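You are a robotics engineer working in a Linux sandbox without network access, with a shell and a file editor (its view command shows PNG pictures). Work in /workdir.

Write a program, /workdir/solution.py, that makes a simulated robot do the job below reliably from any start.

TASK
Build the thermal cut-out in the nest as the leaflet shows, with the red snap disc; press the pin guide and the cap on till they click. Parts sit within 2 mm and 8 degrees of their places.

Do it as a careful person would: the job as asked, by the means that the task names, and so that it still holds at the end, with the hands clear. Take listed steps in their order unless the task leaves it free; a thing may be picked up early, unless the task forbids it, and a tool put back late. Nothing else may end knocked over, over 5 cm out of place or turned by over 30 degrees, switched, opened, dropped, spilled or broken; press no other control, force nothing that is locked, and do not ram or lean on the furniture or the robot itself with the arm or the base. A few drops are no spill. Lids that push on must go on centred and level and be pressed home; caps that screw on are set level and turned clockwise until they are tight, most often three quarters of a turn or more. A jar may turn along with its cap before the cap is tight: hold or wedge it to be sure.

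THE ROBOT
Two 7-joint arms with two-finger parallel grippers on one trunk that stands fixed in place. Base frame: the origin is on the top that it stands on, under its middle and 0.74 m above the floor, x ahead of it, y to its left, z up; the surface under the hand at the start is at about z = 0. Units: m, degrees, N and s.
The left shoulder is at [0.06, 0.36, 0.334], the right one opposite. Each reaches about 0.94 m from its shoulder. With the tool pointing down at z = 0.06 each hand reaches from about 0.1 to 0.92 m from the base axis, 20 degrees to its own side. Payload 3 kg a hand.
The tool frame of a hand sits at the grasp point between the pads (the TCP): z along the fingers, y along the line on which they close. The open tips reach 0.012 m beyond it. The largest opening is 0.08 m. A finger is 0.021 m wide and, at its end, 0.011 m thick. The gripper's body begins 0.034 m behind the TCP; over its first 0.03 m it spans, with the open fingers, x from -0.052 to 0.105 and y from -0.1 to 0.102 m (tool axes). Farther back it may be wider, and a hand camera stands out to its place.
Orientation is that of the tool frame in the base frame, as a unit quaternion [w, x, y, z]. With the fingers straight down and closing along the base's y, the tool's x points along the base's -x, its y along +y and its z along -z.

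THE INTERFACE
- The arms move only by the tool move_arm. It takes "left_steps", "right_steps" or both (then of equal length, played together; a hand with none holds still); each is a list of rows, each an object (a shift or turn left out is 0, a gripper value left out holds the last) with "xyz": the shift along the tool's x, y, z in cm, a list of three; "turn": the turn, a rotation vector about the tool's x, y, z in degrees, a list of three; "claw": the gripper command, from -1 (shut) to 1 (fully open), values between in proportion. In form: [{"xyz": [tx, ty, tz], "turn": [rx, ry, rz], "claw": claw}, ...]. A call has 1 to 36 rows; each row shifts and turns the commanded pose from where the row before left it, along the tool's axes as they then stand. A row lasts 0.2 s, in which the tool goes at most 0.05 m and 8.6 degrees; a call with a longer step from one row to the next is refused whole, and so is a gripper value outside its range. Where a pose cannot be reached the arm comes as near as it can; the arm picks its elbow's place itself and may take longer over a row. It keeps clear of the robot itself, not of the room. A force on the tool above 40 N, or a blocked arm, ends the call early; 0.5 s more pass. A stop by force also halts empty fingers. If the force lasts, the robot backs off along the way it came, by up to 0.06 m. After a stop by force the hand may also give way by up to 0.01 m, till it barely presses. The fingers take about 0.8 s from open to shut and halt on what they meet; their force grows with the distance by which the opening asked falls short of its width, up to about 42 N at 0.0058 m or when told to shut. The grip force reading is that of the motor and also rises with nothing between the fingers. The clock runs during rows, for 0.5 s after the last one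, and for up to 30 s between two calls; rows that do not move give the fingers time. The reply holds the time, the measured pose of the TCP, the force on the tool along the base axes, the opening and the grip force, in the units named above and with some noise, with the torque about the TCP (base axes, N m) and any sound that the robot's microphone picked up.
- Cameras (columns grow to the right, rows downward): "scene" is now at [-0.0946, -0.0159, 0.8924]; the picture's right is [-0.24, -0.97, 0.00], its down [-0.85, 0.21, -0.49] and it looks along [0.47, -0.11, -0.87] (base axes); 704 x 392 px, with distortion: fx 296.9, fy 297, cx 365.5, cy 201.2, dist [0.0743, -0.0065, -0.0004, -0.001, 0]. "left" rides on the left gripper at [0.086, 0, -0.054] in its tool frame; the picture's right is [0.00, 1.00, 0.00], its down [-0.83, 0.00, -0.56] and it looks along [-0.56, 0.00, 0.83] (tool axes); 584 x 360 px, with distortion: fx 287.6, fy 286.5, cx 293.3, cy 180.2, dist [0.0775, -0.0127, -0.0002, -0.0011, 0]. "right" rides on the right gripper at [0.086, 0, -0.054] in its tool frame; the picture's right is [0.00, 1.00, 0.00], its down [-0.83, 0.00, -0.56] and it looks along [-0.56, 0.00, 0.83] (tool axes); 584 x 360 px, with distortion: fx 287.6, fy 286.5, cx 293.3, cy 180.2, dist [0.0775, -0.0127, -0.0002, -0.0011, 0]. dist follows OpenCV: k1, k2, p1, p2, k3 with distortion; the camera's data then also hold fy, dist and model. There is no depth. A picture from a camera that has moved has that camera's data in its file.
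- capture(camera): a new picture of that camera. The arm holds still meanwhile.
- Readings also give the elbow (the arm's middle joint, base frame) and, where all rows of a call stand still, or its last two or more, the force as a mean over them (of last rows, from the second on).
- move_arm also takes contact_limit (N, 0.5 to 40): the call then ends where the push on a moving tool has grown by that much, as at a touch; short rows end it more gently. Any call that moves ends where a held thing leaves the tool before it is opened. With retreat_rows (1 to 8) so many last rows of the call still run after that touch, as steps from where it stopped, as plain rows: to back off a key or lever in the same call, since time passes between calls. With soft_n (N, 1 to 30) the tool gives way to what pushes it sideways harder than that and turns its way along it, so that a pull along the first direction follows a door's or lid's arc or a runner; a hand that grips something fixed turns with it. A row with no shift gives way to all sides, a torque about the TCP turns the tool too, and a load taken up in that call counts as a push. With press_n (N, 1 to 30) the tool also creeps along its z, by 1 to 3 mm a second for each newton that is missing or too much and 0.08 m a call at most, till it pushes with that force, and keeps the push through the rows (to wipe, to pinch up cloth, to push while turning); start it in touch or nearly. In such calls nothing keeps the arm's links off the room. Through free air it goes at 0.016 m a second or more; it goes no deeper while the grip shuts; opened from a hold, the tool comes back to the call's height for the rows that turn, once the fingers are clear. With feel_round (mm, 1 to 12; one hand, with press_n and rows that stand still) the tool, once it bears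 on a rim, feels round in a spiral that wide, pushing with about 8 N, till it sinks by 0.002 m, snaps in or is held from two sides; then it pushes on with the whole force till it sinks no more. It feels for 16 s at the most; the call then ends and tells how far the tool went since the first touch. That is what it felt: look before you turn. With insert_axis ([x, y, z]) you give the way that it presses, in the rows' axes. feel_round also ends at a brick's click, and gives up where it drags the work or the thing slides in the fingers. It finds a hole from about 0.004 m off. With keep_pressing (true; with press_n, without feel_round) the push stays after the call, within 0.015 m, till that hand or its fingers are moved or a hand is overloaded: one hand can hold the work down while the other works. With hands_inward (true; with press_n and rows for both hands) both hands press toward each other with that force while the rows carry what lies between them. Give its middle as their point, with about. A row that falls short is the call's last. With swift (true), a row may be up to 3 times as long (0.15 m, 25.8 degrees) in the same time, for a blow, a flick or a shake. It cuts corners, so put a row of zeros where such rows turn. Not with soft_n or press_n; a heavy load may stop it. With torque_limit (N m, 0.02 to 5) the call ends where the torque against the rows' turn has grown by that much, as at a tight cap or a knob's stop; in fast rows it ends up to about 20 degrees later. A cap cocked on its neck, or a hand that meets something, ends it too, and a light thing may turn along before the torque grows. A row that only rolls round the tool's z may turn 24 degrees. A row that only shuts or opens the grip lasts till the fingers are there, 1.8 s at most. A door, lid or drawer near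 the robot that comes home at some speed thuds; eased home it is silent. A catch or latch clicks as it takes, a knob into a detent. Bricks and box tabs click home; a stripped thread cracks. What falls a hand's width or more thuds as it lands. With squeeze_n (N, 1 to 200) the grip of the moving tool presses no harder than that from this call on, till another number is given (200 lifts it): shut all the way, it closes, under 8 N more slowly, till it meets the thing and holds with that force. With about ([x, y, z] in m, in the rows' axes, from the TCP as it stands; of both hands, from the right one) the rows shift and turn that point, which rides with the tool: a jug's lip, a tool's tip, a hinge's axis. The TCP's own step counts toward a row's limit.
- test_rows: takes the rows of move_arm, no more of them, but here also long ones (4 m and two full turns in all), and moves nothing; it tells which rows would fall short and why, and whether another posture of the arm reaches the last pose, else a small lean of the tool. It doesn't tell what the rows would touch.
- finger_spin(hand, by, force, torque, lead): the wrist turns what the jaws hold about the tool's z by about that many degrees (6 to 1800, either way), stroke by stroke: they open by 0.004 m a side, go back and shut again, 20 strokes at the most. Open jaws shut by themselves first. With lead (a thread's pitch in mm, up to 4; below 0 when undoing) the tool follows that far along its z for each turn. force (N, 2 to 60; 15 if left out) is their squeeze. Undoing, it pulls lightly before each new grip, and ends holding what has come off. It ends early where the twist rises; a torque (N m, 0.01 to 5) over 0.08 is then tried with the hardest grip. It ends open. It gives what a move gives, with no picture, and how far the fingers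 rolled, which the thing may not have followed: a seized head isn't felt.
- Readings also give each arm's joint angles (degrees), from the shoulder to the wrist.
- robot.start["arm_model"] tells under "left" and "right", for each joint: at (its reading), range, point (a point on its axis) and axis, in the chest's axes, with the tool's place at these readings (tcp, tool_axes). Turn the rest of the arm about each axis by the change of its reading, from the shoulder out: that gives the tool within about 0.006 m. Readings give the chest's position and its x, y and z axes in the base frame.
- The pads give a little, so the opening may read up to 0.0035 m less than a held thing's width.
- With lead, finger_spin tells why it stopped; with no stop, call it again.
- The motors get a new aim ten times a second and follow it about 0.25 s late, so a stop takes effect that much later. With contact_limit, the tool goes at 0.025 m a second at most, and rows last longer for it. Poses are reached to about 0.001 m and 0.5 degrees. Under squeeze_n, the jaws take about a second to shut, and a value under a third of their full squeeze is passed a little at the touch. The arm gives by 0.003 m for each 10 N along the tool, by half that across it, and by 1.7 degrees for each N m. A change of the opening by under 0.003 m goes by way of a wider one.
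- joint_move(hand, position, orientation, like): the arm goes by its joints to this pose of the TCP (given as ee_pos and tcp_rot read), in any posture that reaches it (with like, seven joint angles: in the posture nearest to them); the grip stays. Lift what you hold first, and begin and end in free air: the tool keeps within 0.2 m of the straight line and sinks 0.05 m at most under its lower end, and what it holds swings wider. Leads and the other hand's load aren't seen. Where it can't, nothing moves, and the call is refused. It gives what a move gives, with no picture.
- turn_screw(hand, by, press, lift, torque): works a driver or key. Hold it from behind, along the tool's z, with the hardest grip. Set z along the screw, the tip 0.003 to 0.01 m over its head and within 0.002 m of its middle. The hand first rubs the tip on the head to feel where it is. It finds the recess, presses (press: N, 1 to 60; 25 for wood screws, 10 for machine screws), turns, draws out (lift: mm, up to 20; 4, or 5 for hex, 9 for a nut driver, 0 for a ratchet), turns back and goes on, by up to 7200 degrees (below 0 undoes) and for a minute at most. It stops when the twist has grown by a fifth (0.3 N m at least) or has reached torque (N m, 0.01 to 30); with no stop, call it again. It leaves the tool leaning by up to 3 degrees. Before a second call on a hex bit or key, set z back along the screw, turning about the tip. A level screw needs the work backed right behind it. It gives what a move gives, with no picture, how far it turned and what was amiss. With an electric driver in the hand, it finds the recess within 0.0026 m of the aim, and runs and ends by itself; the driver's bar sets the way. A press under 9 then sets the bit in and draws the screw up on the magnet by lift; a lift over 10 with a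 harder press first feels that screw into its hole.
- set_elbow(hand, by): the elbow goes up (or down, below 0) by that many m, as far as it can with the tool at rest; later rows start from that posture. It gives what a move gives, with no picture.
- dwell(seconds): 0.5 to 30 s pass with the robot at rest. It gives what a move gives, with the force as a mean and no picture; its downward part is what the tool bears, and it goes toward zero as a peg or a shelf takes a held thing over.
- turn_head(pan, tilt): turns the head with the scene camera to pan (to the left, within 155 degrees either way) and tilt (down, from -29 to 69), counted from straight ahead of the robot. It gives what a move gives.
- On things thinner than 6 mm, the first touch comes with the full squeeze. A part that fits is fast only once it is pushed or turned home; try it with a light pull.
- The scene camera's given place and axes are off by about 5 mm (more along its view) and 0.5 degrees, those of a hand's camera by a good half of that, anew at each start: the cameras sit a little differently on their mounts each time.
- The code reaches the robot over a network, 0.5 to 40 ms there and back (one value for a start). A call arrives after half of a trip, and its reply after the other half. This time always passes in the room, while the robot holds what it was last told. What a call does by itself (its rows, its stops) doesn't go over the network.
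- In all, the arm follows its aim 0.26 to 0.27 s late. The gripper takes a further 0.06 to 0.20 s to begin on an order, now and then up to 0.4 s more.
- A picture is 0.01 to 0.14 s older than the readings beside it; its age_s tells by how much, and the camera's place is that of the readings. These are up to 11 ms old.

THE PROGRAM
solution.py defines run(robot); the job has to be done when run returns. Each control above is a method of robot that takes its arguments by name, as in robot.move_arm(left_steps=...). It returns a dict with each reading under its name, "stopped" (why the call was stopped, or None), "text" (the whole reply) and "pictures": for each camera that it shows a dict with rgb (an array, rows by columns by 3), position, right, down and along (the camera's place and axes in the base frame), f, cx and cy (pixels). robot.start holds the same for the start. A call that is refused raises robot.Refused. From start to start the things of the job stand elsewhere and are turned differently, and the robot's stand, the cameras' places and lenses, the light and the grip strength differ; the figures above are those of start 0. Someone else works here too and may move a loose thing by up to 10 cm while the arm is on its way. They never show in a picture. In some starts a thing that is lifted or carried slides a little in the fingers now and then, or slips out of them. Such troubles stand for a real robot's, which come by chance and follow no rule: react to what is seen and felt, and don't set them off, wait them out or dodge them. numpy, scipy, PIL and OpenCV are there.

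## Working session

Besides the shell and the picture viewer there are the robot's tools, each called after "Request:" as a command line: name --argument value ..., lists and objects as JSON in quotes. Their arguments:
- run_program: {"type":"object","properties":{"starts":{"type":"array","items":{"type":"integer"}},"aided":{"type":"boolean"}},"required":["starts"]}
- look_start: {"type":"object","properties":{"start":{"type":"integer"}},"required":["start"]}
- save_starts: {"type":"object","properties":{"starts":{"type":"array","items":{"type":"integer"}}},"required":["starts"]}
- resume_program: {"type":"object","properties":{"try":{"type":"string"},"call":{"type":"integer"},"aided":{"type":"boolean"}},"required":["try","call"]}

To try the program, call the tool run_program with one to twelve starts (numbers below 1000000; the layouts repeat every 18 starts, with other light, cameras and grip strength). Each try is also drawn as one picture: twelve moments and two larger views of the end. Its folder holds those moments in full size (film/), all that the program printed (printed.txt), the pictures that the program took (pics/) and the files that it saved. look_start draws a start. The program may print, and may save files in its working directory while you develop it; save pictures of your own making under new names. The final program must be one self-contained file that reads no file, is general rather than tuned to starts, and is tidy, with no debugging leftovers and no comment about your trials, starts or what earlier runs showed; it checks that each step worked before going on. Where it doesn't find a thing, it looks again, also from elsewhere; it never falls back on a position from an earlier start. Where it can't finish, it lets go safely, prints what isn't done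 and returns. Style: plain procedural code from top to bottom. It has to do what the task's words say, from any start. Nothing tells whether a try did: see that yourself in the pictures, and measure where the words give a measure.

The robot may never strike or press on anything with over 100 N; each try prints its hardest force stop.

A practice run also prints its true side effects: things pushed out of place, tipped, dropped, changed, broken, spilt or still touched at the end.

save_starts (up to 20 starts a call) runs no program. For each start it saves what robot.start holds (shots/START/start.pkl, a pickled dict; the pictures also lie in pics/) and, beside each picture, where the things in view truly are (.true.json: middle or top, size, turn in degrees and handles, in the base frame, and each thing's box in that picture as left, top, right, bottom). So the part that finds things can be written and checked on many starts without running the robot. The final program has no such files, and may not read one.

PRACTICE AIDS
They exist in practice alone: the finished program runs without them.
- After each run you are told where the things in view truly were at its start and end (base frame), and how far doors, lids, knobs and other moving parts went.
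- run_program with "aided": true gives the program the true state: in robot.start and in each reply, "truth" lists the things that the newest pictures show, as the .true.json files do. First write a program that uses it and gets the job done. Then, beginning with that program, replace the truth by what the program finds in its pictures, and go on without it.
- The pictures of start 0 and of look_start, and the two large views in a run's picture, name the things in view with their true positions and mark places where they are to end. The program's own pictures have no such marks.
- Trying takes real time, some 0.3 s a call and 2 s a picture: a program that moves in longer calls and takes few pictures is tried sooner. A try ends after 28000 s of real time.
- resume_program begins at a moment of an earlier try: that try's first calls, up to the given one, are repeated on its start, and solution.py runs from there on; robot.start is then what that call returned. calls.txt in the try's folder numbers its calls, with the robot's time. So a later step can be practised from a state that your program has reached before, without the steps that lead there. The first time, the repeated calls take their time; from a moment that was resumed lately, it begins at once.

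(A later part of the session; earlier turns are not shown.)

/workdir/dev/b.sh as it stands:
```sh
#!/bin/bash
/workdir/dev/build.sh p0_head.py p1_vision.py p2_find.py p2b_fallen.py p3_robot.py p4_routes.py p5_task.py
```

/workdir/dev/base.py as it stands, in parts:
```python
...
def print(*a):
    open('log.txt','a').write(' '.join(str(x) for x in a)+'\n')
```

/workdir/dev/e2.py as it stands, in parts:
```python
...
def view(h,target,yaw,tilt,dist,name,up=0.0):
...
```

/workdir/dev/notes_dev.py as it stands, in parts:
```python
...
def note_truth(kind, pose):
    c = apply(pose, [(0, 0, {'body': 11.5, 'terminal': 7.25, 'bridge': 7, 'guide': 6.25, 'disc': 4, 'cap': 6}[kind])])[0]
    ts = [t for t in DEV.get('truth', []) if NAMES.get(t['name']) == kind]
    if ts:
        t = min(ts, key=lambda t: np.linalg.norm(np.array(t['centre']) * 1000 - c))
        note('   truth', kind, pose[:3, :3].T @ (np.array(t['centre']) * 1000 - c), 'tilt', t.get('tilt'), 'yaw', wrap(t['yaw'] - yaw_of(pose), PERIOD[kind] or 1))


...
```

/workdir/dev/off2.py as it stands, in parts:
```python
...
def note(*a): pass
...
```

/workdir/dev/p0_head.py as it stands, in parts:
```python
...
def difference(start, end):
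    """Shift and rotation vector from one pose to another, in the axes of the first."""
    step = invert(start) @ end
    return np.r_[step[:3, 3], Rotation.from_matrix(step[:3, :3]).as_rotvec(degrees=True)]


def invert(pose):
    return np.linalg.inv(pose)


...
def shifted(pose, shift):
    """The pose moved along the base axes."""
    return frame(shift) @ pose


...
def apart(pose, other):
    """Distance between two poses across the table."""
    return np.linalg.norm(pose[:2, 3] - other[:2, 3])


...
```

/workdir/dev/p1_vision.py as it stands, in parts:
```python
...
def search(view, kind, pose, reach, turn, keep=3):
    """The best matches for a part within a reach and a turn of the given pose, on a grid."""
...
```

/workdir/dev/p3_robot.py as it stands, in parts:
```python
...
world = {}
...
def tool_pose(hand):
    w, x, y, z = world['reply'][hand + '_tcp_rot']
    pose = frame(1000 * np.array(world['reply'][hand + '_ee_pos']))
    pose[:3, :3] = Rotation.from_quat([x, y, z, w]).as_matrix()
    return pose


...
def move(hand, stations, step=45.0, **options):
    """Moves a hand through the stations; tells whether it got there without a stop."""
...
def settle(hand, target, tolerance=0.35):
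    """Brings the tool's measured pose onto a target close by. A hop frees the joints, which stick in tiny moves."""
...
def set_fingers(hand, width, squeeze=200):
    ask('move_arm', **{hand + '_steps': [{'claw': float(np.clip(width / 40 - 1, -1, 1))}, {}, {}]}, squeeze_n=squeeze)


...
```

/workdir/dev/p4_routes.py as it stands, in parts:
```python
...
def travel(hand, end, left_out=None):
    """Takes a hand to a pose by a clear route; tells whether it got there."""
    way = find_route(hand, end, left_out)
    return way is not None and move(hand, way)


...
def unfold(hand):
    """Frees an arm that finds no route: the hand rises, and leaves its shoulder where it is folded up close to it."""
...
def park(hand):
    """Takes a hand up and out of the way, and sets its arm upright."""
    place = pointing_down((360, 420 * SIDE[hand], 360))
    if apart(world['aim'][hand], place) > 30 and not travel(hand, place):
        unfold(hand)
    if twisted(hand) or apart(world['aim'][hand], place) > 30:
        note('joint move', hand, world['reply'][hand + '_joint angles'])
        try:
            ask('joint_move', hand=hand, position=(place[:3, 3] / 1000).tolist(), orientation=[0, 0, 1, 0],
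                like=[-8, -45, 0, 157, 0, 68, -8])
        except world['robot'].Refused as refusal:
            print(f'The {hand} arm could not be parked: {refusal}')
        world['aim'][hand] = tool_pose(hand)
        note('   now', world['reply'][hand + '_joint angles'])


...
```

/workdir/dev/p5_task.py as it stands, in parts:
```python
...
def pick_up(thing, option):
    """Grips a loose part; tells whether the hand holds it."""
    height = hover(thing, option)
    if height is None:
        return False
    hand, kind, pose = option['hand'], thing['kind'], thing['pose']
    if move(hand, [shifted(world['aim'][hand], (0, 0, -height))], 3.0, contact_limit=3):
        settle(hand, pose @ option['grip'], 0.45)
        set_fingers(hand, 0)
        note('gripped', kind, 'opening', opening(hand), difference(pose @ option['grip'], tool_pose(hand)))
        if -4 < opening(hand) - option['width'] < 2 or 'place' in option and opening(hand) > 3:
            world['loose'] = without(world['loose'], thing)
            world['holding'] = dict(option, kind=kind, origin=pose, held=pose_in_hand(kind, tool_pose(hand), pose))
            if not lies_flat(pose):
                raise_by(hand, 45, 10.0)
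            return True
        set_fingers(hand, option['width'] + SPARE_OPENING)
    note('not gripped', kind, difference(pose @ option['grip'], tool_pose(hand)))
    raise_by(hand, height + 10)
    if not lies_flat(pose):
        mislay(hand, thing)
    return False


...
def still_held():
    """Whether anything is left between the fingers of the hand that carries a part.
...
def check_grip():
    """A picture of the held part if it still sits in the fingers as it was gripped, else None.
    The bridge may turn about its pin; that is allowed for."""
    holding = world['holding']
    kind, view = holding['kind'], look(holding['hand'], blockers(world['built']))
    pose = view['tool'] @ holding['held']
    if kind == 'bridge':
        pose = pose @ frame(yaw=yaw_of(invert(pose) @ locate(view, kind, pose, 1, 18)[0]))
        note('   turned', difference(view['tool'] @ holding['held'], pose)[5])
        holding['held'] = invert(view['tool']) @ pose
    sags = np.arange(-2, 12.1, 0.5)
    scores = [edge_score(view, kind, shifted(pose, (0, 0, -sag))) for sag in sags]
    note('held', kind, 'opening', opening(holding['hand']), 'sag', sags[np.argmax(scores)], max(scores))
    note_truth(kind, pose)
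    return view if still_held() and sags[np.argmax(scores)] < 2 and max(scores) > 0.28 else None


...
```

```bash
cd /workdir && cat dev/p1_vision.py dev/p2b_fallen.py dev/drop_dev.py dev/notes_dev.py dev/build.sh
```

```text
# ---------------------------------------------------------------- pictures and edge fitting

def camera_pose(picture):
    pose = frame(1000 * np.asarray(picture['position']))
    pose[:3, :3] = Rotation.from_matrix(np.c_[picture['right'], picture['down'], picture['along']]).as_matrix()
    return pose


def make_view(picture, camera):
    """A picture together with its camera's pose and lens."""
    return {'image': cv2.GaussianBlur(picture['rgb'].astype(np.float32), (0, 0), 0.7), 'camera': camera,
            'focal': np.array([picture['f'], picture.get('fy', picture['f'])]),
            'centre': np.array([picture['cx'], picture['cy']]),
            'distortion': picture.get('dist', np.zeros(5)), 'blockers': [], 'maps': {}}


def project(view, points, camera=None):
    local = apply(invert(view['camera'] if camera is None else camera), points)
    x, y = (np.clip(local[..., i] / np.maximum(local[..., 2], 1.0), -1.6, 1.6) for i in (0, 1))
    k1, k2, p1, p2, k3 = view['distortion']
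    r2 = x * x + y * y
    gain = 1 + r2 * (k1 + r2 * (k2 + r2 * k3))
    bent = np.stack([x * gain + 2 * p1 * x * y + p2 * (r2 + 2 * x * x),
                     y * gain + p1 * (r2 + 2 * y * y) + 2 * p2 * x * y], -1)
    return bent * view['focal'] + view['centre']


def in_picture(view, pixels, border=4):
    size = np.array(view['image'].shape[1::-1])
    return ((pixels >= border) & (pixels < size - 1 - border)).all(-1)


def sample(image, pixels):
    """Interpolated values of an image at a two-dimensional array of places."""
    pixels = pixels.astype(np.float32)
    return cv2.remap(image, pixels[..., 0], pixels[..., 1], cv2.INTER_LINEAR, borderMode=cv2.BORDER_REPLICATE)


def hidden(view, points, blockers):
    """Which points have one of the (shape, pose) pairs between them and the camera."""
    rays = view['camera'][:3, 3] - points
    rays /= np.linalg.norm(rays, axis=1)[:, None]
    result = np.zeros(len(points), bool)
    for shape, pose in blockers:
        back = invert(pose)
        steps = np.r_[np.arange(0.5, 12, 0.8), np.arange(12, 64, 2.0)]
        result |= inside(shape, apply(back, points)[:, None] + (rays @ pose[:3, :3])[:, None] * steps[:, None]).any(1)
    return result


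def behind_fingers(view, points):
    """Which points the camera cannot see because of its own hand's fingers."""
    eye = apply(invert(view['tool']), view['camera'][:3, 3])
    rays = apply(invert(view['tool']), points) - eye
    rays[np.abs(rays) < 1e-6] = 1e-6
    result = np.zeros(points.shape[:-1], bool)
    for low, high in view['fingers']:
        a, b = (low - eye) / rays, (high - eye) / rays
        enter, leave = np.minimum(a, b).max(-1), np.maximum(a, b).min(-1)
        result |= (enter < leave) & (enter < 1)
    return result


def visible_edges(view, kind, pose, stride=1):
    """The visible edge points of a part (in its own frame), their pixels and the edges' normals there."""
    edges = EDGES[kind][::stride]
    points = apply(pose, edges[:, :3])
    pixels = project(view, points)
    keep = in_picture(view, pixels) & ~behind_fingers(view, points)
    keep[keep] = ~hidden(view, points[keep], [(SHAPES[kind], pose)] + view['blockers'])
    edges, pixels = edges[keep], pixels[keep]
    along = project(view, apply(pose, edges[:, :3] + 0.1 * edges[:, 3:])) - pixels
    along /= np.linalg.norm(along, axis=1)[:, None] + 1e-9
    return edges[:, :3], pixels, np.c_[-along[:, 1], along[:, 0]]


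def millimetres_per_pixel(view, pose):
    return np.linalg.norm(view['camera'][:3, 3] - pose[:3, 3]) / view['focal'][0]


def edge_maps(view, blur):
    """How clearly each pixel lies on an edge, for eight directions of the edge's normal."""
    if blur not in view['maps']:
        image = np.log(view['image'] + 20)
        if blur > 1:
            image = cv2.GaussianBlur(image, (0, 0), 0.5 * blur)
        gx, gy = (cv2.Sobel(image, cv2.CV_32F, *order) * blur / 8 for order in ((1, 0), (0, 1)))
        xx, xy, yy = (gx * gx).sum(2), (gx * gy).sum(2), (gy * gy).sum(2)
        across = [np.sqrt(np.maximum(np.cos(a) ** 2 * xx + np.sin(2 * a) * xy + np.sin(a) ** 2 * yy, 0))
                  for a in np.arange(8) * np.pi / 8]
        across = np.array(across, np.float32)
        strength = np.maximum(across - np.roll(across, 4, axis=0), 0)
        view['maps'][blur] = strength / (strength + 0.06)
    return view['maps'][blur]


def search(view, kind, pose, reach, turn, keep=3):
    """The best matches for a part within a reach and a turn of the given pose, on a grid."""
    scale = millimetres_per_pixel(view, pose)
    blur = int(np.clip(round(1.0 / scale), 1, 3))
    maps, step = edge_maps(view, blur), scale * blur
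    line = np.arange(-np.ceil(reach / step), np.ceil(reach / step) + 1) * step
    shifts = np.stack(np.meshgrid(line, line), -1).reshape(-1, 2)
    radius = np.linalg.norm(EDGES[kind][:, :2], axis=1).max()
    turn = min(turn, PERIOD[kind] / 2)
    yaws = np.linspace(-turn, turn, 1 + 2 * int(np.ceil(np.radians(turn) * radius / (1.6 * step))))
    found = []
    for yaw in yaws:
        turned = pose @ frame(yaw=yaw)
        points, pixels, normals = visible_edges(view, kind, turned, 1 + len(EDGES[kind]) // 320)
        if len(points) < 15:
            continue
        points = apply(turned, points)
        slope = np.stack([project(view, points + axis) - pixels for axis in np.eye(3)[:2]])
        places = np.rint(pixels + np.tensordot(shifts, slope, 1)).astype(int)
        direction = np.rint(np.arctan2(normals[:, 1], normals[:, 0]) / (np.pi / 8)).astype(int) % 8
        scores = maps[direction, places[..., 1].clip(0, maps.shape[1] - 1),
                      places[..., 0].clip(0, maps.shape[2] - 1)].mean(1)
        found.append((scores.max(), yaw, shifted(turned, [*shifts[scores.argmax()], 0])))
    best = []
    for score, yaw, candidate in sorted(found, key=lambda f: -f[0]):
        if len(best) < keep and score > 0.7 * max(f[0] for f in found) and all(abs(wrap(yaw - other, PERIOD[kind])) > 20 for other, _ in best):
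            best.append((yaw, candidate))
    return [candidate for _, candidate in best]


def match_edges(view, kind, pose, reach):
    """Pairs the model's visible edge points with the picture's edges within a reach in pixels."""
    points, pixels, normals = visible_edges(view, kind, pose)
    if len(points) == 0:
        return points, pixels, normals, np.zeros(0), np.zeros(0)
    steps = np.arange(-reach - 1, reach + 1.01, 0.25)
    lines = pixels[:, None] + steps[:, None] * normals[:, None]
    along = np.c_[normals[:, 1], -normals[:, 0]][:, None]
    profiles = [sample(view['image'], lines + k * along) for k in (-1, 0, 1)]
    profile = sum(profiles) / 3
    slope = np.linalg.norm(profile[:, 6:] - profile[:, :-6], axis=2)
    sideways = np.linalg.norm(profiles[2] - profiles[0], axis=2)[:, 3:-3]
    contrast = np.maximum(slope - 0.5 * sideways, 0) / (profile[:, 3:-3].mean(2) + 20)
    peaks = (slope[:, 1:-1] >= slope[:, :-2]) & (slope[:, 1:-1] > slope[:, 2:])
    merit = peaks * np.sqrt(contrast[:, 1:-1]) * np.exp(-0.5 * (steps[4:-4] / (0.6 * reach)) ** 2)
    row, best = np.arange(len(points)), merit.argmax(1) + 1
    before, peak, after = slope[row, best - 1], slope[row, best], slope[row, best + 1]
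    offset = steps[best + 3] + 0.25 * np.clip((before - after) / (2 * (before - 2 * peak + after) - 1e-9), -0.5, 0.5)
    weight = (merit.max(1) > 0) * contrast[row, best] ** 2 / (contrast[row, best] ** 2 + 0.08 ** 2)
    return points, pixels + offset[:, None] * normals, normals, weight, offset


def robust_step(residuals, weights, sigmas, so_far, width):
    """One Gauss-Newton step that discounts outliers; sigmas tell how far each unknown may be from its start."""
    size = len(sigmas)
    base = residuals(np.zeros(size))
    slope = np.stack([(residuals(0.01 * axis) - base) / 0.01 for axis in np.eye(size)], 1)
    prior, step = np.diag(1 / np.square(sigmas)), np.zeros(size)
    for _ in range(6):
        trust = weights / (1 + ((base + slope @ step) / width) ** 2)
        step = -np.linalg.solve(slope.T @ (slope * trust[:, None]) + prior, slope.T @ (trust * base) + prior @ so_far)
    return step


def edge_score(view, kind, pose):
    """The share of a part's visible edges that the picture bears out at this pose."""
    _, _, _, weight, offset = match_edges(view, kind, pose, 2)
    return float(np.sum(weight * np.exp(-0.5 * (offset / 0.8) ** 2)) / max(len(weight), 30))


def refine(view, kind, pose, sigmas=None, reaches=(4, 3, 2, 2)):
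    """Fits a part's pose to the picture's edges. By default the part stays level at its height."""
    if sigmas is None:
        sigmas = (20, 20, 0, 0, 0, 20 if PERIOD[kind] else 0)
    free = np.eye(6)[np.flatnonzero(sigmas)]
    total = np.zeros(len(free))
    for reach in reaches:
        points, targets, normals, weights, _ = match_edges(view, kind, pose, reach)
        if weights.sum() < 5:
            break

        def residuals(step):
            return ((project(view, apply(pose @ motion(step @ free), points)) - targets) * normals).sum(1)

        step = robust_step(residuals, weights, free @ sigmas, total, 0.25 * reach)
        pose, total = pose @ motion(step @ free), total + step
    return pose, edge_score(view, kind, pose)


def locate(view, kind, pose, reach, turn):
    """Pose and score of the best fit of a level part near the given pose."""
    fits = [refine(view, kind, start) for start in search(view, kind, pose, reach, turn)]
    return max(fits, key=lambda fit: fit[1], default=(pose, 0.0))



# ---------------------------------------------------------------- finding a part that has fallen

TIPS_OVER = ('terminal', 'bridge')
CHANCE = np.random.default_rng(0)


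def filling(kind):
    """Points spread through the solid of a part."""
    points = CHANCE.uniform(EDGES[kind][:, :3].min(0), EDGES[kind][:, :3].max(0), (20000, 3))
    return points[inside(SHAPES[kind], points)]


FILLING = {kind: filling(kind) for kind in SHAPES}
MIDDLE = {kind: points.mean(0).round() for kind, points in FILLING.items()}


def relief(things):
    """The height of each of the table's cells with these things standing on it."""
    heights = np.zeros(GRID.shape[:2])
    for thing in things:
        near = np.linalg.norm(GRID - thing['pose'][:2, 3], axis=-1) < 70
        for z in np.arange(1.0, 60.0):
            points = apply(invert(thing['pose']), np.c_[GRID[near], np.full(near.sum(), z - 0.5)])
            heights[near] = np.maximum(heights[near], z * inside(SHAPES[thing['kind']], points))
    return heights


def turn_points(turns, points):
    """The points under each of many rotations."""
    return np.swapaxes(turns @ points.T, 1, 2)


def jolted(turns, sizes):
    """The rotations, each turned further at random by about these angles round the base axes."""
    return Rotation.from_rotvec(CHANCE.normal(size=(len(turns), 3)) * sizes, degrees=True).as_matrix() @ turns


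def resting_heights(kind, places, turns, heights):
    """How high a part's middle lies over each place when the part, turned thus, touches the relief."""
    edges = EDGES[kind][::3, :3]
    points = turn_points(turns, (edges if kind in TIPS_OVER else edges[edges[:, 2] < 1]) - MIDDLE[kind])
    cells = np.rint((points[..., :2] + places[:, None] - GRID[0, 0]) / CELL).astype(int)
    cells = cells.clip(0, np.array(heights.shape) - 1)
    return (heights[cells[..., 0], cells[..., 1]] - points[..., 2]).max(1)


def lay_down(kind, places, heights):
    """Rotations in which a part could lie at these places: it tilts till its middle is as low as can be."""
    rolls = CHANCE.choice((0, 0, 90, -90, 180) if kind in TIPS_OVER else (0,), len(places))
    turns = Rotation.from_euler('xz', np.c_[rolls, CHANCE.uniform(0, 360, len(places))], degrees=True).as_matrix()
    lowest = resting_heights(kind, places, turns, heights)
    for size in np.geomspace(15, 2, 30):
        tilted = jolted(turns, (size, size, 0))
        height = resting_heights(kind, places, tilted, heights)
        turns[height < lowest], lowest = tilted[height < lowest], np.minimum(height, lowest)
    return turns


def pixel_indices(view, points):
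    """Row and column of each point, kept within the picture."""
    pixels = np.rint(project(view, points)).astype(int).clip(0, np.array(view['image'].shape[1::-1]) - 1)
    return pixels[..., 1], pixels[..., 0]


def rough_fits(view, mask, kind, middles, turns, blur):
    """For many poses of a part, how well its edges meet the picture's and how much of it lies on its own colour."""
    edges = EDGES[kind][::1 + len(EDGES[kind]) // 130]
    rays = np.einsum('nji,nj->ni', turns, view['camera'][:3, 3] - middles)
    rays /= np.linalg.norm(rays, axis=1)[:, None]
    seen = ~np.any([inside(SHAPES[kind], edges[:, :3] + step * rays[:, None]) for step in (0.7, 4, 9)], 0)
    points = middles[:, None] + turn_points(turns, edges[:, :3] - MIDDLE[kind])
    along = project(view, points + turn_points(turns, edges[:, 3:])) - project(view, points)
    direction = np.rint(np.arctan2(along[..., 0], -along[..., 1]) / (np.pi / 8)).astype(int) % 8
    strength = edge_maps(view, blur)[(direction, *pixel_indices(view, points))]
    colour = mask[pixel_indices(view, middles[:, None] + turn_points(turns, FILLING[kind][:60] - MIDDLE[kind]))]
    return (strength * seen).sum(1) / seen.sum(1), colour.mean(1)


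def find_fallen(views, kind, spot, things):
    """Pose and score of a part that lies anyhow near a spot, on the table or on one of the things.
    Many poses in which it could have come to rest are tried, and the best of them are varied in ever smaller steps."""
    heights = relief(things)
    masks = [has_colour(kind, tints(view['image']) - view['table']).astype(np.float32) for view in views]
    near = np.linalg.norm(GRID - spot, axis=-1) < 95
    middles = np.c_[GRID[near], cv2.blur(heights, (7, 7))[near] + MIDDLE[kind][2]]
    odds = np.mean([cv2.blur(mask, (15, 15))[pixel_indices(view, middles)] for view, mask in zip(views, masks)], 0) ** 4
    places = CHANCE.choice(GRID[near], 6000, p=(odds + 1e-6) / (odds + 1e-6).sum())
    turns = lay_down(kind, places, heights)
    for blur, size in ((4, 2.0), (3, 1.5), (3, 1.0), (2, 0.7), (2, 0.5), (1, 0.3), (1, 0)):
        middles = np.c_[places, resting_heights(kind, places, turns, heights)]
        edge, colour = np.mean([rough_fits(view, mask, kind, middles, turns, blur) for view, mask in zip(views, masks)], 0)
        scores = edge * (0.2 + 0.8 * colour)
        best = np.repeat(np.argsort(-scores)[:100], 20)
        places = places[best] + CHANCE.normal(size=(len(best), 2)) * size
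        turns = jolted(turns[best], 4 * size)
    pose = frame(middles[best[0]] - turns[0] @ MIDDLE[kind])
    pose[:3, :3] = turns[0]
    return pose, np.median([edge_score(view, kind, pose) for view in views]) * min(1.0, 0.4 + colour[best[0]])


_put_in, _done = put_in, set()
DROP_KINDS = ('body', 'terminal', 'bridge', 'guide', 'disc', 'cap')


def put_in():
    h = world['holding']; kind, hand = h['kind'], h['hand']
    key = len(world['built'])
    if key in _done or kind not in DROP_KINDS:
        return _put_in()
    _done.add(key)
    rng = np.random.default_rng(int(abs(h['origin'][0, 3]) * 100))
    nest = world['built'][0]['pose']
    toward = apply(invert(nest), h['origin'][:3, 3])[:2]
    edge = toward / max(abs(toward[0]) / 55, abs(toward[1]) / 40)
    spot = apply(nest, (*(edge + edge / np.linalg.norm(edge) * rng.uniform(-16, 8)), 0))
    top = max(apply(t['pose'], EDGES[t['kind']][:, :3])[:, 2].max() for t in world['built'])
    tool = frame(spot, yaw_of(h['origin'])) @ h['grip']
    if travel(hand, at_height(tool, max(top, 24) + 34)) and still_held():
        set_fingers(hand, h['width'] + 14); raise_by(hand, 20); set_fingers(hand, 0)
        note('DROPPED', kind, spot)
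        still_held()
    return False


_find_fallen = find_fallen


def find_fallen(views, kind, spot, things):
    pose, score = _find_fallen(views, kind, spot, things)
    pickle.dump((kind, spot, things, DEV['calls'], pose, score), open('f%03d.pkl' % DEV['calls'], 'wb'))
    ts = [t for t in DEV.get('truth', []) if NAMES.get(t['name']) == kind]
    note('   RECOVER truth', [(t['centre'], t['yaw'], t['tilt']) for t in ts])
    return pose, score


import pickle, time
np.set_printoptions(precision=2, suppress=True, linewidth=200)
DEV = {'calls': 0, 'views': 0, 't0': time.time()}


def note(*a):
    t = world['reply']['time_s'] if 'reply' in world else 0
    open('log.txt', 'a').write('[%d %.0fs %.0fw] ' % (DEV['calls'], t, time.time() - DEV['t0']) + ' '.join(('%.2f' % x if isinstance(x, float) else str(x)) for x in a) + '\n')


def note_reply(control, arguments, reply):
    DEV['calls'] += 1
    DEV['last'] = reply
    open('replies.txt', 'a').write('%d %s %s\n%s\n' % (DEV['calls'], control, {k: (v if 'steps' not in k else len(v)) for k, v in arguments.items()}, reply['text']))
    if reply.get('stopped') and 'as much as was asked' not in reply['stopped']:
        note('   stopped:', reply['stopped'])
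    for key in reply:
        if 'sound' in key or 'hear' in key:
            note('   sound:', key, reply[key])
    if reply.get('truth'):
        DEV['truth'] = reply['truth']


def note_view(view):
    DEV['views'] += 1
    small = {k: v for k, v in view.items() if k not in ('image', 'maps')}
    small['rgb'] = DEV['last']['pictures'][view['hand']]['rgb']
    small['truth'] = DEV['last'].get('truth')
    pickle.dump(small, open('v%03d.pkl' % DEV['calls'], 'wb'))


def pp(pose):
    return np.r_[pose[:3, 3], yaw_of(pose), np.degrees(np.arccos(np.clip(abs(pose[2, 2]), 0, 1)))].round(2)


def note_test(hand, text, end):
    if 'every row' not in text:
        note('   test', hand, pp(end), text[text.find('short: ') + 7:][:260])


NAMES = {'ceramic body': 'body', 'terminal block': 'terminal', 'contact bridge': 'bridge', 'red snap disc': 'disc', 'blue snap disc': 'spare disc', 'pin guide': 'guide', 'sensing cap': 'cap'}


def note_truth(kind, pose):
    c = apply(pose, [(0, 0, {'body': 11.5, 'terminal': 7.25, 'bridge': 7, 'guide': 6.25, 'disc': 4, 'cap': 6}[kind])])[0]
    ts = [t for t in DEV.get('truth', []) if NAMES.get(t['name']) == kind]
    if ts:
        t = min(ts, key=lambda t: np.linalg.norm(np.array(t['centre']) * 1000 - c))
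        note('   truth', kind, pose[:3, :3].T @ (np.array(t['centre']) * 1000 - c), 'tilt', t.get('tilt'), 'yaw', wrap(t['yaw'] - yaw_of(pose), PERIOD[kind] or 1))


def note_lost(hand):
    raise_by(hand, 80)
    look(hand)
    note('   truth', [(t['name'], t['centre'], t.get('tilt'), t['yaw']) for t in DEV.get('truth', []) if t['name'] in NAMES])
#!/bin/bash
# usage: build.sh part...   (dev build with notes)
cd /workdir/dev; cat "$@" notes_dev.py > ../solution.py; python3 -m py_compile ../solution.py
```

```bash
cd /workdir && cat dev/p2_find.py
```

```text
# ---------------------------------------------------------------- finding things on the table

CELL = 2.0
GRID = np.stack(np.meshgrid(np.arange(-40, 640, CELL), np.arange(-520, 620, CELL), indexing='ij'), -1)
ARM_FEET = {'left': np.array([60.0, 360.0]), 'right': np.array([60.0, -360.0])}
LEAFLET_WIDTH, LEAFLET_HEIGHT, LEAFLET_LEAN = 420.0, 265.0, 0.36


def ring(radius, z, count=12):
    angle = np.arange(count) * 2 * np.pi / count
    return np.c_[radius * np.cos(angle), radius * np.sin(angle), np.full(count, float(z))]


# Points on the upper faces where a part shows its own colour.
COLOUR_SPOTS = {
    'nest': [(x, y, 21) for x in (-45, 45) for y in (-25, 0, 25)],
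    'body': [(x, y, 18) for x in (-10, 0, 10) for y in (-16.5, 16.5)],
    'terminal': [(-8.5, -3, 6), (-8.5, 0, 6), (-8.5, 3, 6), (-3, 0, 6), (4, -4, 12), (4, 4, 12), (10, -4, 12), (10, 4, 12)],
    'bridge': [(x, y, 2.9) for x in (-13, -10, 10, 13) for y in (-2, 2)],
    'guide': [(x, y, 8) for x in (-20, 20) for y in (-8, 8)] + list(ring(10, 8, 4)),
    'disc': ring(12.7, 8), 'spare disc': ring(12.7, 8), 'cap': ring(12, 11.7),
}


def tints(image):
    """Red over green, green over blue and brightness, each as a logarithm."""
    level = np.log(image + 8)
    return np.stack([level[..., 0] - level[..., 1], level[..., 1] - level[..., 2], level.mean(-1)], -1)


def has_colour(kind, tint):
    """Whether tints, taken relative to the table's, suit a kind of part."""
    red, yellow, light = np.moveaxis(tint, -1, 0)
    if kind == 'nest':
        return (red + yellow < -0.09) & (red + yellow > -0.5)
    if kind == 'body':
        return (light > 0.1) & (red + yellow > 0.07) & (red + yellow < 0.45)
    if kind == 'terminal':
        return (yellow > 0.2) & (red < 0.62 * yellow)
    if kind == 'bridge':
        return (yellow > 0.2) & (red > 0.5 * yellow) & (red < 1.6 * yellow)
    if kind == 'disc':
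        return (red > 0.35) & (yellow < 0.45 * red)
    if kind == 'spare disc':
        return (red < -0.1) & (yellow < -0.25)
    grey = (np.abs(red) < 0.15) & (np.abs(yellow) < 0.15)
    return grey & (light < -0.15 if kind == 'guide' else light > -0.25)


def flatten(view, z):
    """The picture laid onto the table's grid at a height, and the cells that it covers."""
    points = np.concatenate([GRID, np.full(GRID.shape[:2] + (1,), float(z))], -1)
    pixels = project(view, points)
    return sample(view['image'], pixels), in_picture(view, pixels, 1) & ~behind_fingers(view, points)


def table_tint(views):
    """The table's tints as one camera sees them."""
    cells = []
    for view in views:
        image, covered = flatten(view, 0)
        cells.append(tints(image[covered & (GRID[..., 0] < 420) & (np.abs(GRID[..., 1]) < 300)]))
    return np.median(np.vstack(cells), 0)


def find_leaflet(views):
    """Pose of the middle of the leaflet's front foot, the long bright step across the table; None if unseen."""
    steps = np.zeros(GRID.shape[:2], np.float32)
    for view in views:
        image, covered = flatten(view, 0)
        light = cv2.blur(tints(image)[..., 2], (3, 3))
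        step = np.roll(light, -3, 0) - np.roll(light, 3, 0)
        valid = np.roll(covered, -4, 0) & np.roll(covered, 4, 0) & (GRID[..., 0] > 300) & (GRID[..., 0] < 625)
        steps = np.maximum(steps, valid * np.clip(step / 0.3, 0, 1))
    steps = cv2.blur(steps.astype(np.float32), (1, 3))
    best = (0.55, None)
    for yaw in np.arange(-25, 25.1, 1.0):
        turned = apply(frame(yaw=yaw), np.dstack([GRID, 0 * steps]))[..., :2]
        cells = (turned - GRID[0, 0]) / CELL
        lines = cv2.remap(steps, *np.moveaxis(cells[..., ::-1].astype(np.float32), -1, 0), cv2.INTER_LINEAR)
        lines = cv2.blur(lines, (int(LEAFLET_WIDTH / CELL), 1), borderType=cv2.BORDER_CONSTANT)
        peak = np.unravel_index(lines.argmax(), lines.shape)
        if lines[peak] > best[0]:
            best = (lines[peak], frame([*turned[peak], 0], yaw))
    return best[1]


def covered_by_fixtures(view, leaflet, points):
    """Which points on the table lie behind the leaflet, an arm's foot or the mast, seen from the camera."""
    eye = view['camera'][:3, 3]
    result = np.zeros(points.shape[:-1], bool)
    for (x, y), radius, height in [(foot, 72, 330) for foot in ARM_FEET.values()] + [((0, 0), 42, 110)]:
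        for z in np.arange(0, min(height, eye[2] - 20), 30.0):
            crossing = points[..., :2] + (eye[:2] - points[..., :2]) * z / eye[2]
            result |= np.linalg.norm(crossing - (x, y), axis=-1) < radius
    if leaflet is not None:
        eye, local = apply(invert(leaflet), eye), apply(invert(leaflet), points)
        depth, eye_depth = local[..., 0] - LEAFLET_LEAN * local[..., 2], eye[0] - LEAFLET_LEAN * eye[2]
        share = np.clip(depth / np.maximum(depth - eye_depth, 1e-6), 0, 1)
        across = local[..., 1] + share * (eye[1] - local[..., 1])
        result |= (depth > -4) & (np.abs(across) < LEAFLET_WIDTH / 2 + 8)
    return result


def roundness(image, radius):
    """For each cell of a flattened picture, how clearly a circle of this radius lies around it."""
    level = np.log(image.mean(2) + 20)
    gx, gy = cv2.Sobel(level, cv2.CV_32F, 0, 1) / 8, cv2.Sobel(level, cv2.CV_32F, 1, 0) / 8
    total = np.zeros(level.shape, np.float32)
    for x, y, _ in ring(1.0, 0, 32):
        strength = np.maximum(np.abs(gx * x + gy * y) - np.abs(gy * x - gx * y), 0)
        shift = -int(round(x * radius / CELL)), -int(round(y * radius / CELL))
        total += np.roll(strength / (strength + 0.03), shift, (0, 1))
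    return total / 32


def likely_places(view, kind, image, allowed):
    """Places on the table where the colours, or the round outline, suggest a part of this kind."""
    tint = tints(image) - view['table']
    if kind == 'guide':
        tint[..., 2] = np.log((image.mean(2) + 8) / (cv2.medianBlur(image.mean(2).astype(np.uint8), 45) + 8.0))
    mask = has_colour(kind, tint).astype(np.float32)
    size = {'nest': 80, 'body': 40, 'guide': 40, 'cap': 30, 'disc': 28, 'spare disc': 28}.get(kind, 20)
    inner = cv2.GaussianBlur(mask, (0, 0), 0.35 * size / CELL)
    if kind == 'cap':
        merit = (roundness(image, 20.4) - 0.2) * (inner > 0.7)
    else:
        merit = inner - cv2.GaussianBlur(mask, (0, 0), size / CELL)
    width = int(size / CELL) | 1
    peaks = allowed & (merit > 0.1) & (merit >= cv2.dilate(merit, np.ones((width, width))))
    if kind in ('terminal', 'bridge'):
        warm = (tint[..., 0] + tint[..., 1] > 0.35).astype(np.float32)
        peaks &= cv2.blur(warm, (21, 21)) < 0.4
    return GRID[peaks][np.argsort(-merit[peaks])][:6 if kind in ('terminal', 'bridge') else 3]


def colour_score(view, kind, pose):
    """The share of a part's visible colour spots that have its colour."""
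    spots = apply(pose, COLOUR_SPOTS[kind])
    pixels = project(view, spots)
    seen = in_picture(view, pixels, 1) & ~behind_fingers(view, spots)
    seen &= ~hidden(view, spots + pose[:3, 2] * 0.3, [(SHAPES[kind], pose)] + view['blockers'])
    colours = sample(view['image'], pixels[None])[0][seen]
    fits = has_colour(kind, tints(colours) - view['table'])
    if kind == 'body' or kind in ('terminal', 'bridge') and fits.any():
        fits |= colours.max(1) > 235
    return float(fits.mean()) if seen.any() else 0.0


def alone_score(view, kind, pose):
    """The share of a line round the part's outline in the picture that shows bare table."""
    outline = cv2.convexHull(project(view, apply(pose, EDGES[kind][:, :3])).astype(np.float32))[:, 0]
    scale = millimetres_per_pixel(view, pose)
    corner = np.floor(outline.min(0) - 10 / scale - 4)
    mask = np.full(np.ceil(outline.max(0) + 10 / scale + 4 - corner).astype(int)[::-1], 1, np.uint8)
    cv2.fillConvexPoly(mask, np.rint(outline - corner).astype(np.int32), 0)
    distance = cv2.distanceTransform(mask, cv2.DIST_L2, 3)
    pixels = np.argwhere(np.abs(distance - 2 / scale - 1.5) < 0.6)[:, ::-1] + corner
    tint = tints(sample(view['image'], pixels[None])[0]) - view['table']
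    return float(np.mean((tint[:, 0] < 0.14) & (tint[:, 1] < 0.18)))


def plain_score(view, pose):
    """The share of the cap's face that is free of edges."""
    spots = apply(pose, np.vstack([ring(radius, 11.7, 3 * radius) for radius in (4, 8, 12, 15)]))
    edges = sample(edge_maps(view, 1).max(0), project(view, spots)[None])
    return float(np.mean(edges < 0.4))


def credibility(view, kind, pose, score):
    """The edge score of a part on the table, lessened where colours or surroundings don't suit it."""
    score *= min(1.0, 0.25 + colour_score(view, kind, pose)) * min(1.0, 0.15 + alone_score(view, kind, pose))
    return score * plain_score(view, pose) if kind == 'cap' else score


def find_parts(view, kinds, leaflet, near=None, reach=None):
    """The upright parts of these kinds that a picture shows on the table, as (kind, pose, score)."""
    image, covered = flatten(view, 9)
    allowed = cv2.erode(covered.astype(np.uint8), np.ones((11, 11))) > 0
    allowed &= ~covered_by_fixtures(view, leaflet, np.dstack([GRID, 0 * allowed]))
    if near is not None:
        allowed &= np.linalg.norm(GRID - near[:2, 3], axis=-1) < reach
    found = []
    for kind in kinds:
        for place in likely_places(view, kind, image, allowed):
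            pose, score = locate(view, kind, frame([*place, 0]), 24 if kind in ('nest', 'body') else 11, 180)
            whole = in_picture(view, project(view, apply(pose, EDGES[kind][:, :3]))).mean()
            score = credibility(view, kind, pose, score)
            if score > 0.3 and whole > 0.85:
                found.append((kind, pose, score))
    return found


def merge_sightings(sightings, views, leaflet):
    """One entry for each thing, the most credible first. Pictures that should show it and don't count against it."""
    things = []
    for kind, pose, score in sorted(sightings, key=lambda s: -s[2]):
        same = [t for t in things if t['kind'] == kind and apart(t['pose'], pose) < 14]
        if same:
            same[0]['scores'].append(score)
        else:
            things.append({'kind': kind, 'pose': pose, 'scores': [score]})
    for thing in things:
        around = apply(thing['pose'], ring(60 if thing['kind'] == 'nest' else 25, 9))
        chances = sum(bool((in_picture(view, project(view, around)) & ~behind_fingers(view, around)
                            & ~covered_by_fixtures(view, leaflet, around)).all()) for view in views)
        thing['credit'] = (sum(thing['scores']) + 0.4) / (max(chances, len(thing['scores'])) + 1)
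    return sorted(things, key=lambda t: -t['credit'])


def find_clutter(views, leaflet, things):
    """Table cells that hold coloured things which are no parts of this job."""
    coloured, plain = np.zeros((2,) + GRID.shape[:2], bool)
    for view in views:
        image, covered = flatten(view, 10)
        covered &= ~covered_by_fixtures(view, leaflet, np.dstack([GRID, 0 * covered]))
        tint = tints(image) - view['table']
        strong = cv2.morphologyEx((tint[..., 0] + tint[..., 1] > 0.4).astype(np.uint8), cv2.MORPH_OPEN, np.ones((3, 3)))
        coloured |= covered & (strong > 0)
        plain |= covered & (cv2.dilate(strong, np.ones((9, 9))) == 0)
    cells = GRID[::2, ::2][(coloured & ~plain)[::2, ::2]]
    for thing in things:
        radius = np.linalg.norm(EDGES[thing['kind']][:, :2], axis=1).max()
        cells = cells[np.linalg.norm(cells - thing['pose'][:2, 3], axis=1) > radius + 16]
    return cells
```

```bash
cd /workdir && python3 - <<'E'
import glob,re,collections
rows=collections.defaultdict(list)
for f in sorted(glob.glob('runs/01[89]*/log.txt')+glob.glob('runs/02*/log.txt')):
    L=open(f).read().split('\n')
    for i,l in enumerate(L):
        m=re.search(r'held (\w+) opening ([\d.]+) sag (\S+) (\S+)',l)
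        if m and 'truth' in L[i+1]:
            t=re.search(r'truth \w+ \[(.*?)\]',L[i+1])
            if t:
                z=float(t.group(1).split()[2])
                rows[m.group(1)].append((float(m.group(3)),round(-z,1)))
for k,v in rows.items():
    print(k,sorted(collections.Counter(v).items()))
E
```

```text
body [((-1.0, -0.5), 1), ((-1.0, -0.3), 1), ((-0.5, -0.4), 1), ((-0.5, -0.2), 1), ((0.0, -0.1), 1), ((0.0, 0.2), 1), ((0.0, 0.3), 3), ((0.0, 0.4), 1)]
terminal [((-0.5, -0.4), 1), ((-0.5, -0.3), 1), ((-0.5, -0.2), 1), ((-0.5, -0.1), 1), ((-0.5, 0.2), 1), ((-0.5, 0.4), 2), ((0.0, -0.3), 2), ((0.0, -0.2), 2), ((0.0, -0.1), 5), ((0.0, 0.1), 4), ((0.0, 0.2), 2), ((0.0, 0.3), 2), ((0.0, 0.4), 1), ((0.0, 0.5), 3), ((0.5, -0.6), 1), ((0.5, 1.5), 1), ((1.0, 0.7), 1), ((1.0, 0.9), 2), ((1.0, 1.2), 1), ((1.0, 1.4), 1), ((1.5, 1.3), 1), ((1.5, 1.7), 2), ((1.5, 2.0), 2), ((1.5, 2.1), 1), ((1.5, 2.2), 2), ((2.0, 1.8), 1)]
bridge [((-1.5, -0.0), 1), ((-0.5, 0.4), 1), ((0.0, -0.4), 1), ((0.0, 0.3), 1), ((0.0, 0.6), 1), ((0.5, 0.5), 1), ((0.5, 0.7), 1), ((0.5, 0.9), 1)]
guide [((-1.0, 0.1), 1), ((-0.5, -0.1), 2), ((-0.5, 0.3), 1), ((0.0, -0.5), 1), ((0.0, -0.3), 1), ((0.0, -0.1), 2), ((0.0, 0.3), 1)]
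disc [((-0.5, -0.0), 1), ((0.0, -0.4), 1), ((0.0, -0.2), 2), ((0.0, -0.1), 2), ((0.0, 0.0), 1), ((0.5, 0.3), 2)]
cap [((-0.5, -0.4), 1), ((-0.5, -0.1), 1), ((-0.5, 0.0), 1), ((-0.5, 0.1), 1), ((0.0, -0.2), 1), ((0.0, 0.3), 1), ((0.5, 0.3), 1), ((1.0, 1.4), 1), ((1.0, 1.6), 1)]
```

```bash
cd /workdir && python3 - <<'E'
import re
def sub(f,a,b):
    s=open(f).read(); assert s.count(a)==1,(f,a,s.count(a)); open(f,'w').write(s.replace(a,b))
sub('dev/p5_task.py','''    """A picture of the held part if it still sits in the fingers as it was gripped, else None.
    The bridge may turn about its pin; that is allowed for."""''','''    """A picture of the held part if it still sits well in the fingers, else None.
    A small slide, and a turn of the bridge about its pin, are allowed for from then on."""''')
sub('dev/p5_task.py','''        note('   turned', difference(view['tool'] @ holding['held'], pose)[5])
        holding['held'] = invert(view['tool']) @ pose
''','''        note('   turned', difference(view['tool'] @ holding['held'], pose)[5])
''')
sub('dev/p5_task.py','''    note_truth(kind, pose)
    return view if still_held() and sags[np.argmax(scores)] < 2 and max(scores) > 0.28 else None
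''','''    note_truth(kind, pose)
    sag = max(sags[np.argmax(scores)], 0)
    holding['held'] = invert(view['tool']) @ shifted(pose, (0, 0, -sag if sag < 2 else 0))
    return view if still_held() and sag < 2 and max(scores) > 0.28 else None
''')
sub('dev/p4_routes.py','''    if apart(world['aim'][hand], place) > 30 and not travel(hand, place):
        unfold(hand)
''','''    if apart(world['aim'][hand], place) > 30:
        travel(hand, place)
    if apart(world['aim'][hand], place) > 30:
        unfold(hand)
''')
sub('dev/p5_task.py','''    if move(hand, [shifted(world['aim'][hand], (0, 0, -height))], 3.0, contact_limit=3):
        settle(hand, pose @ option['grip'], 0.45)
        set_fingers(hand, 0)
''','''    if move(hand, [shifted(world['aim'][hand], (0, 0, -height))], 3.0, contact_limit=3):
        settle(hand, pose @ option['grip'], 0.45)
    if tool_pose(hand)[2, 3] < (pose @ option['grip'])[2, 3] + 1.5:
        set_fingers(hand, 0)
''')
E
dev/b.sh; grep -n "note('not gripped'" -B14 -A6 dev/p5_task.py
```

```text
271-        return False
272-    hand, kind, pose = option['hand'], thing['kind'], thing['pose']
273-    if move(hand, [shifted(world['aim'][hand], (0, 0, -height))], 3.0, contact_limit=3):
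274-        settle(hand, pose @ option['grip'], 0.45)
275-    if tool_pose(hand)[2, 3] < (pose @ option['grip'])[2, 3] + 1.5:
276-        set_fingers(hand, 0)
277-        note('gripped', kind, 'opening', opening(hand), difference(pose @ option['grip'], tool_pose(hand)))
278-        if -4 < opening(hand) - option['width'] < 2 or 'place' in option and opening(hand) > 3:
279-            world['loose'] = without(world['loose'], thing)
280-            world['holding'] = dict(option, kind=kind, origin=pose, held=pose_in_hand(kind, tool_pose(hand), pose))
281-            if not lies_flat(pose):
282-                raise_by(hand, 45, 10.0)
283-            return True
284-        set_fingers(hand, option['width'] + SPARE_OPENING)
285:    note('not gripped', kind, difference(pose @ option['grip'], tool_pose(hand)))
286-    raise_by(hand, height + 10)
287-    if not lies_flat(pose):
288-        mislay(hand, thing)
289-    return False
290-
291-
```

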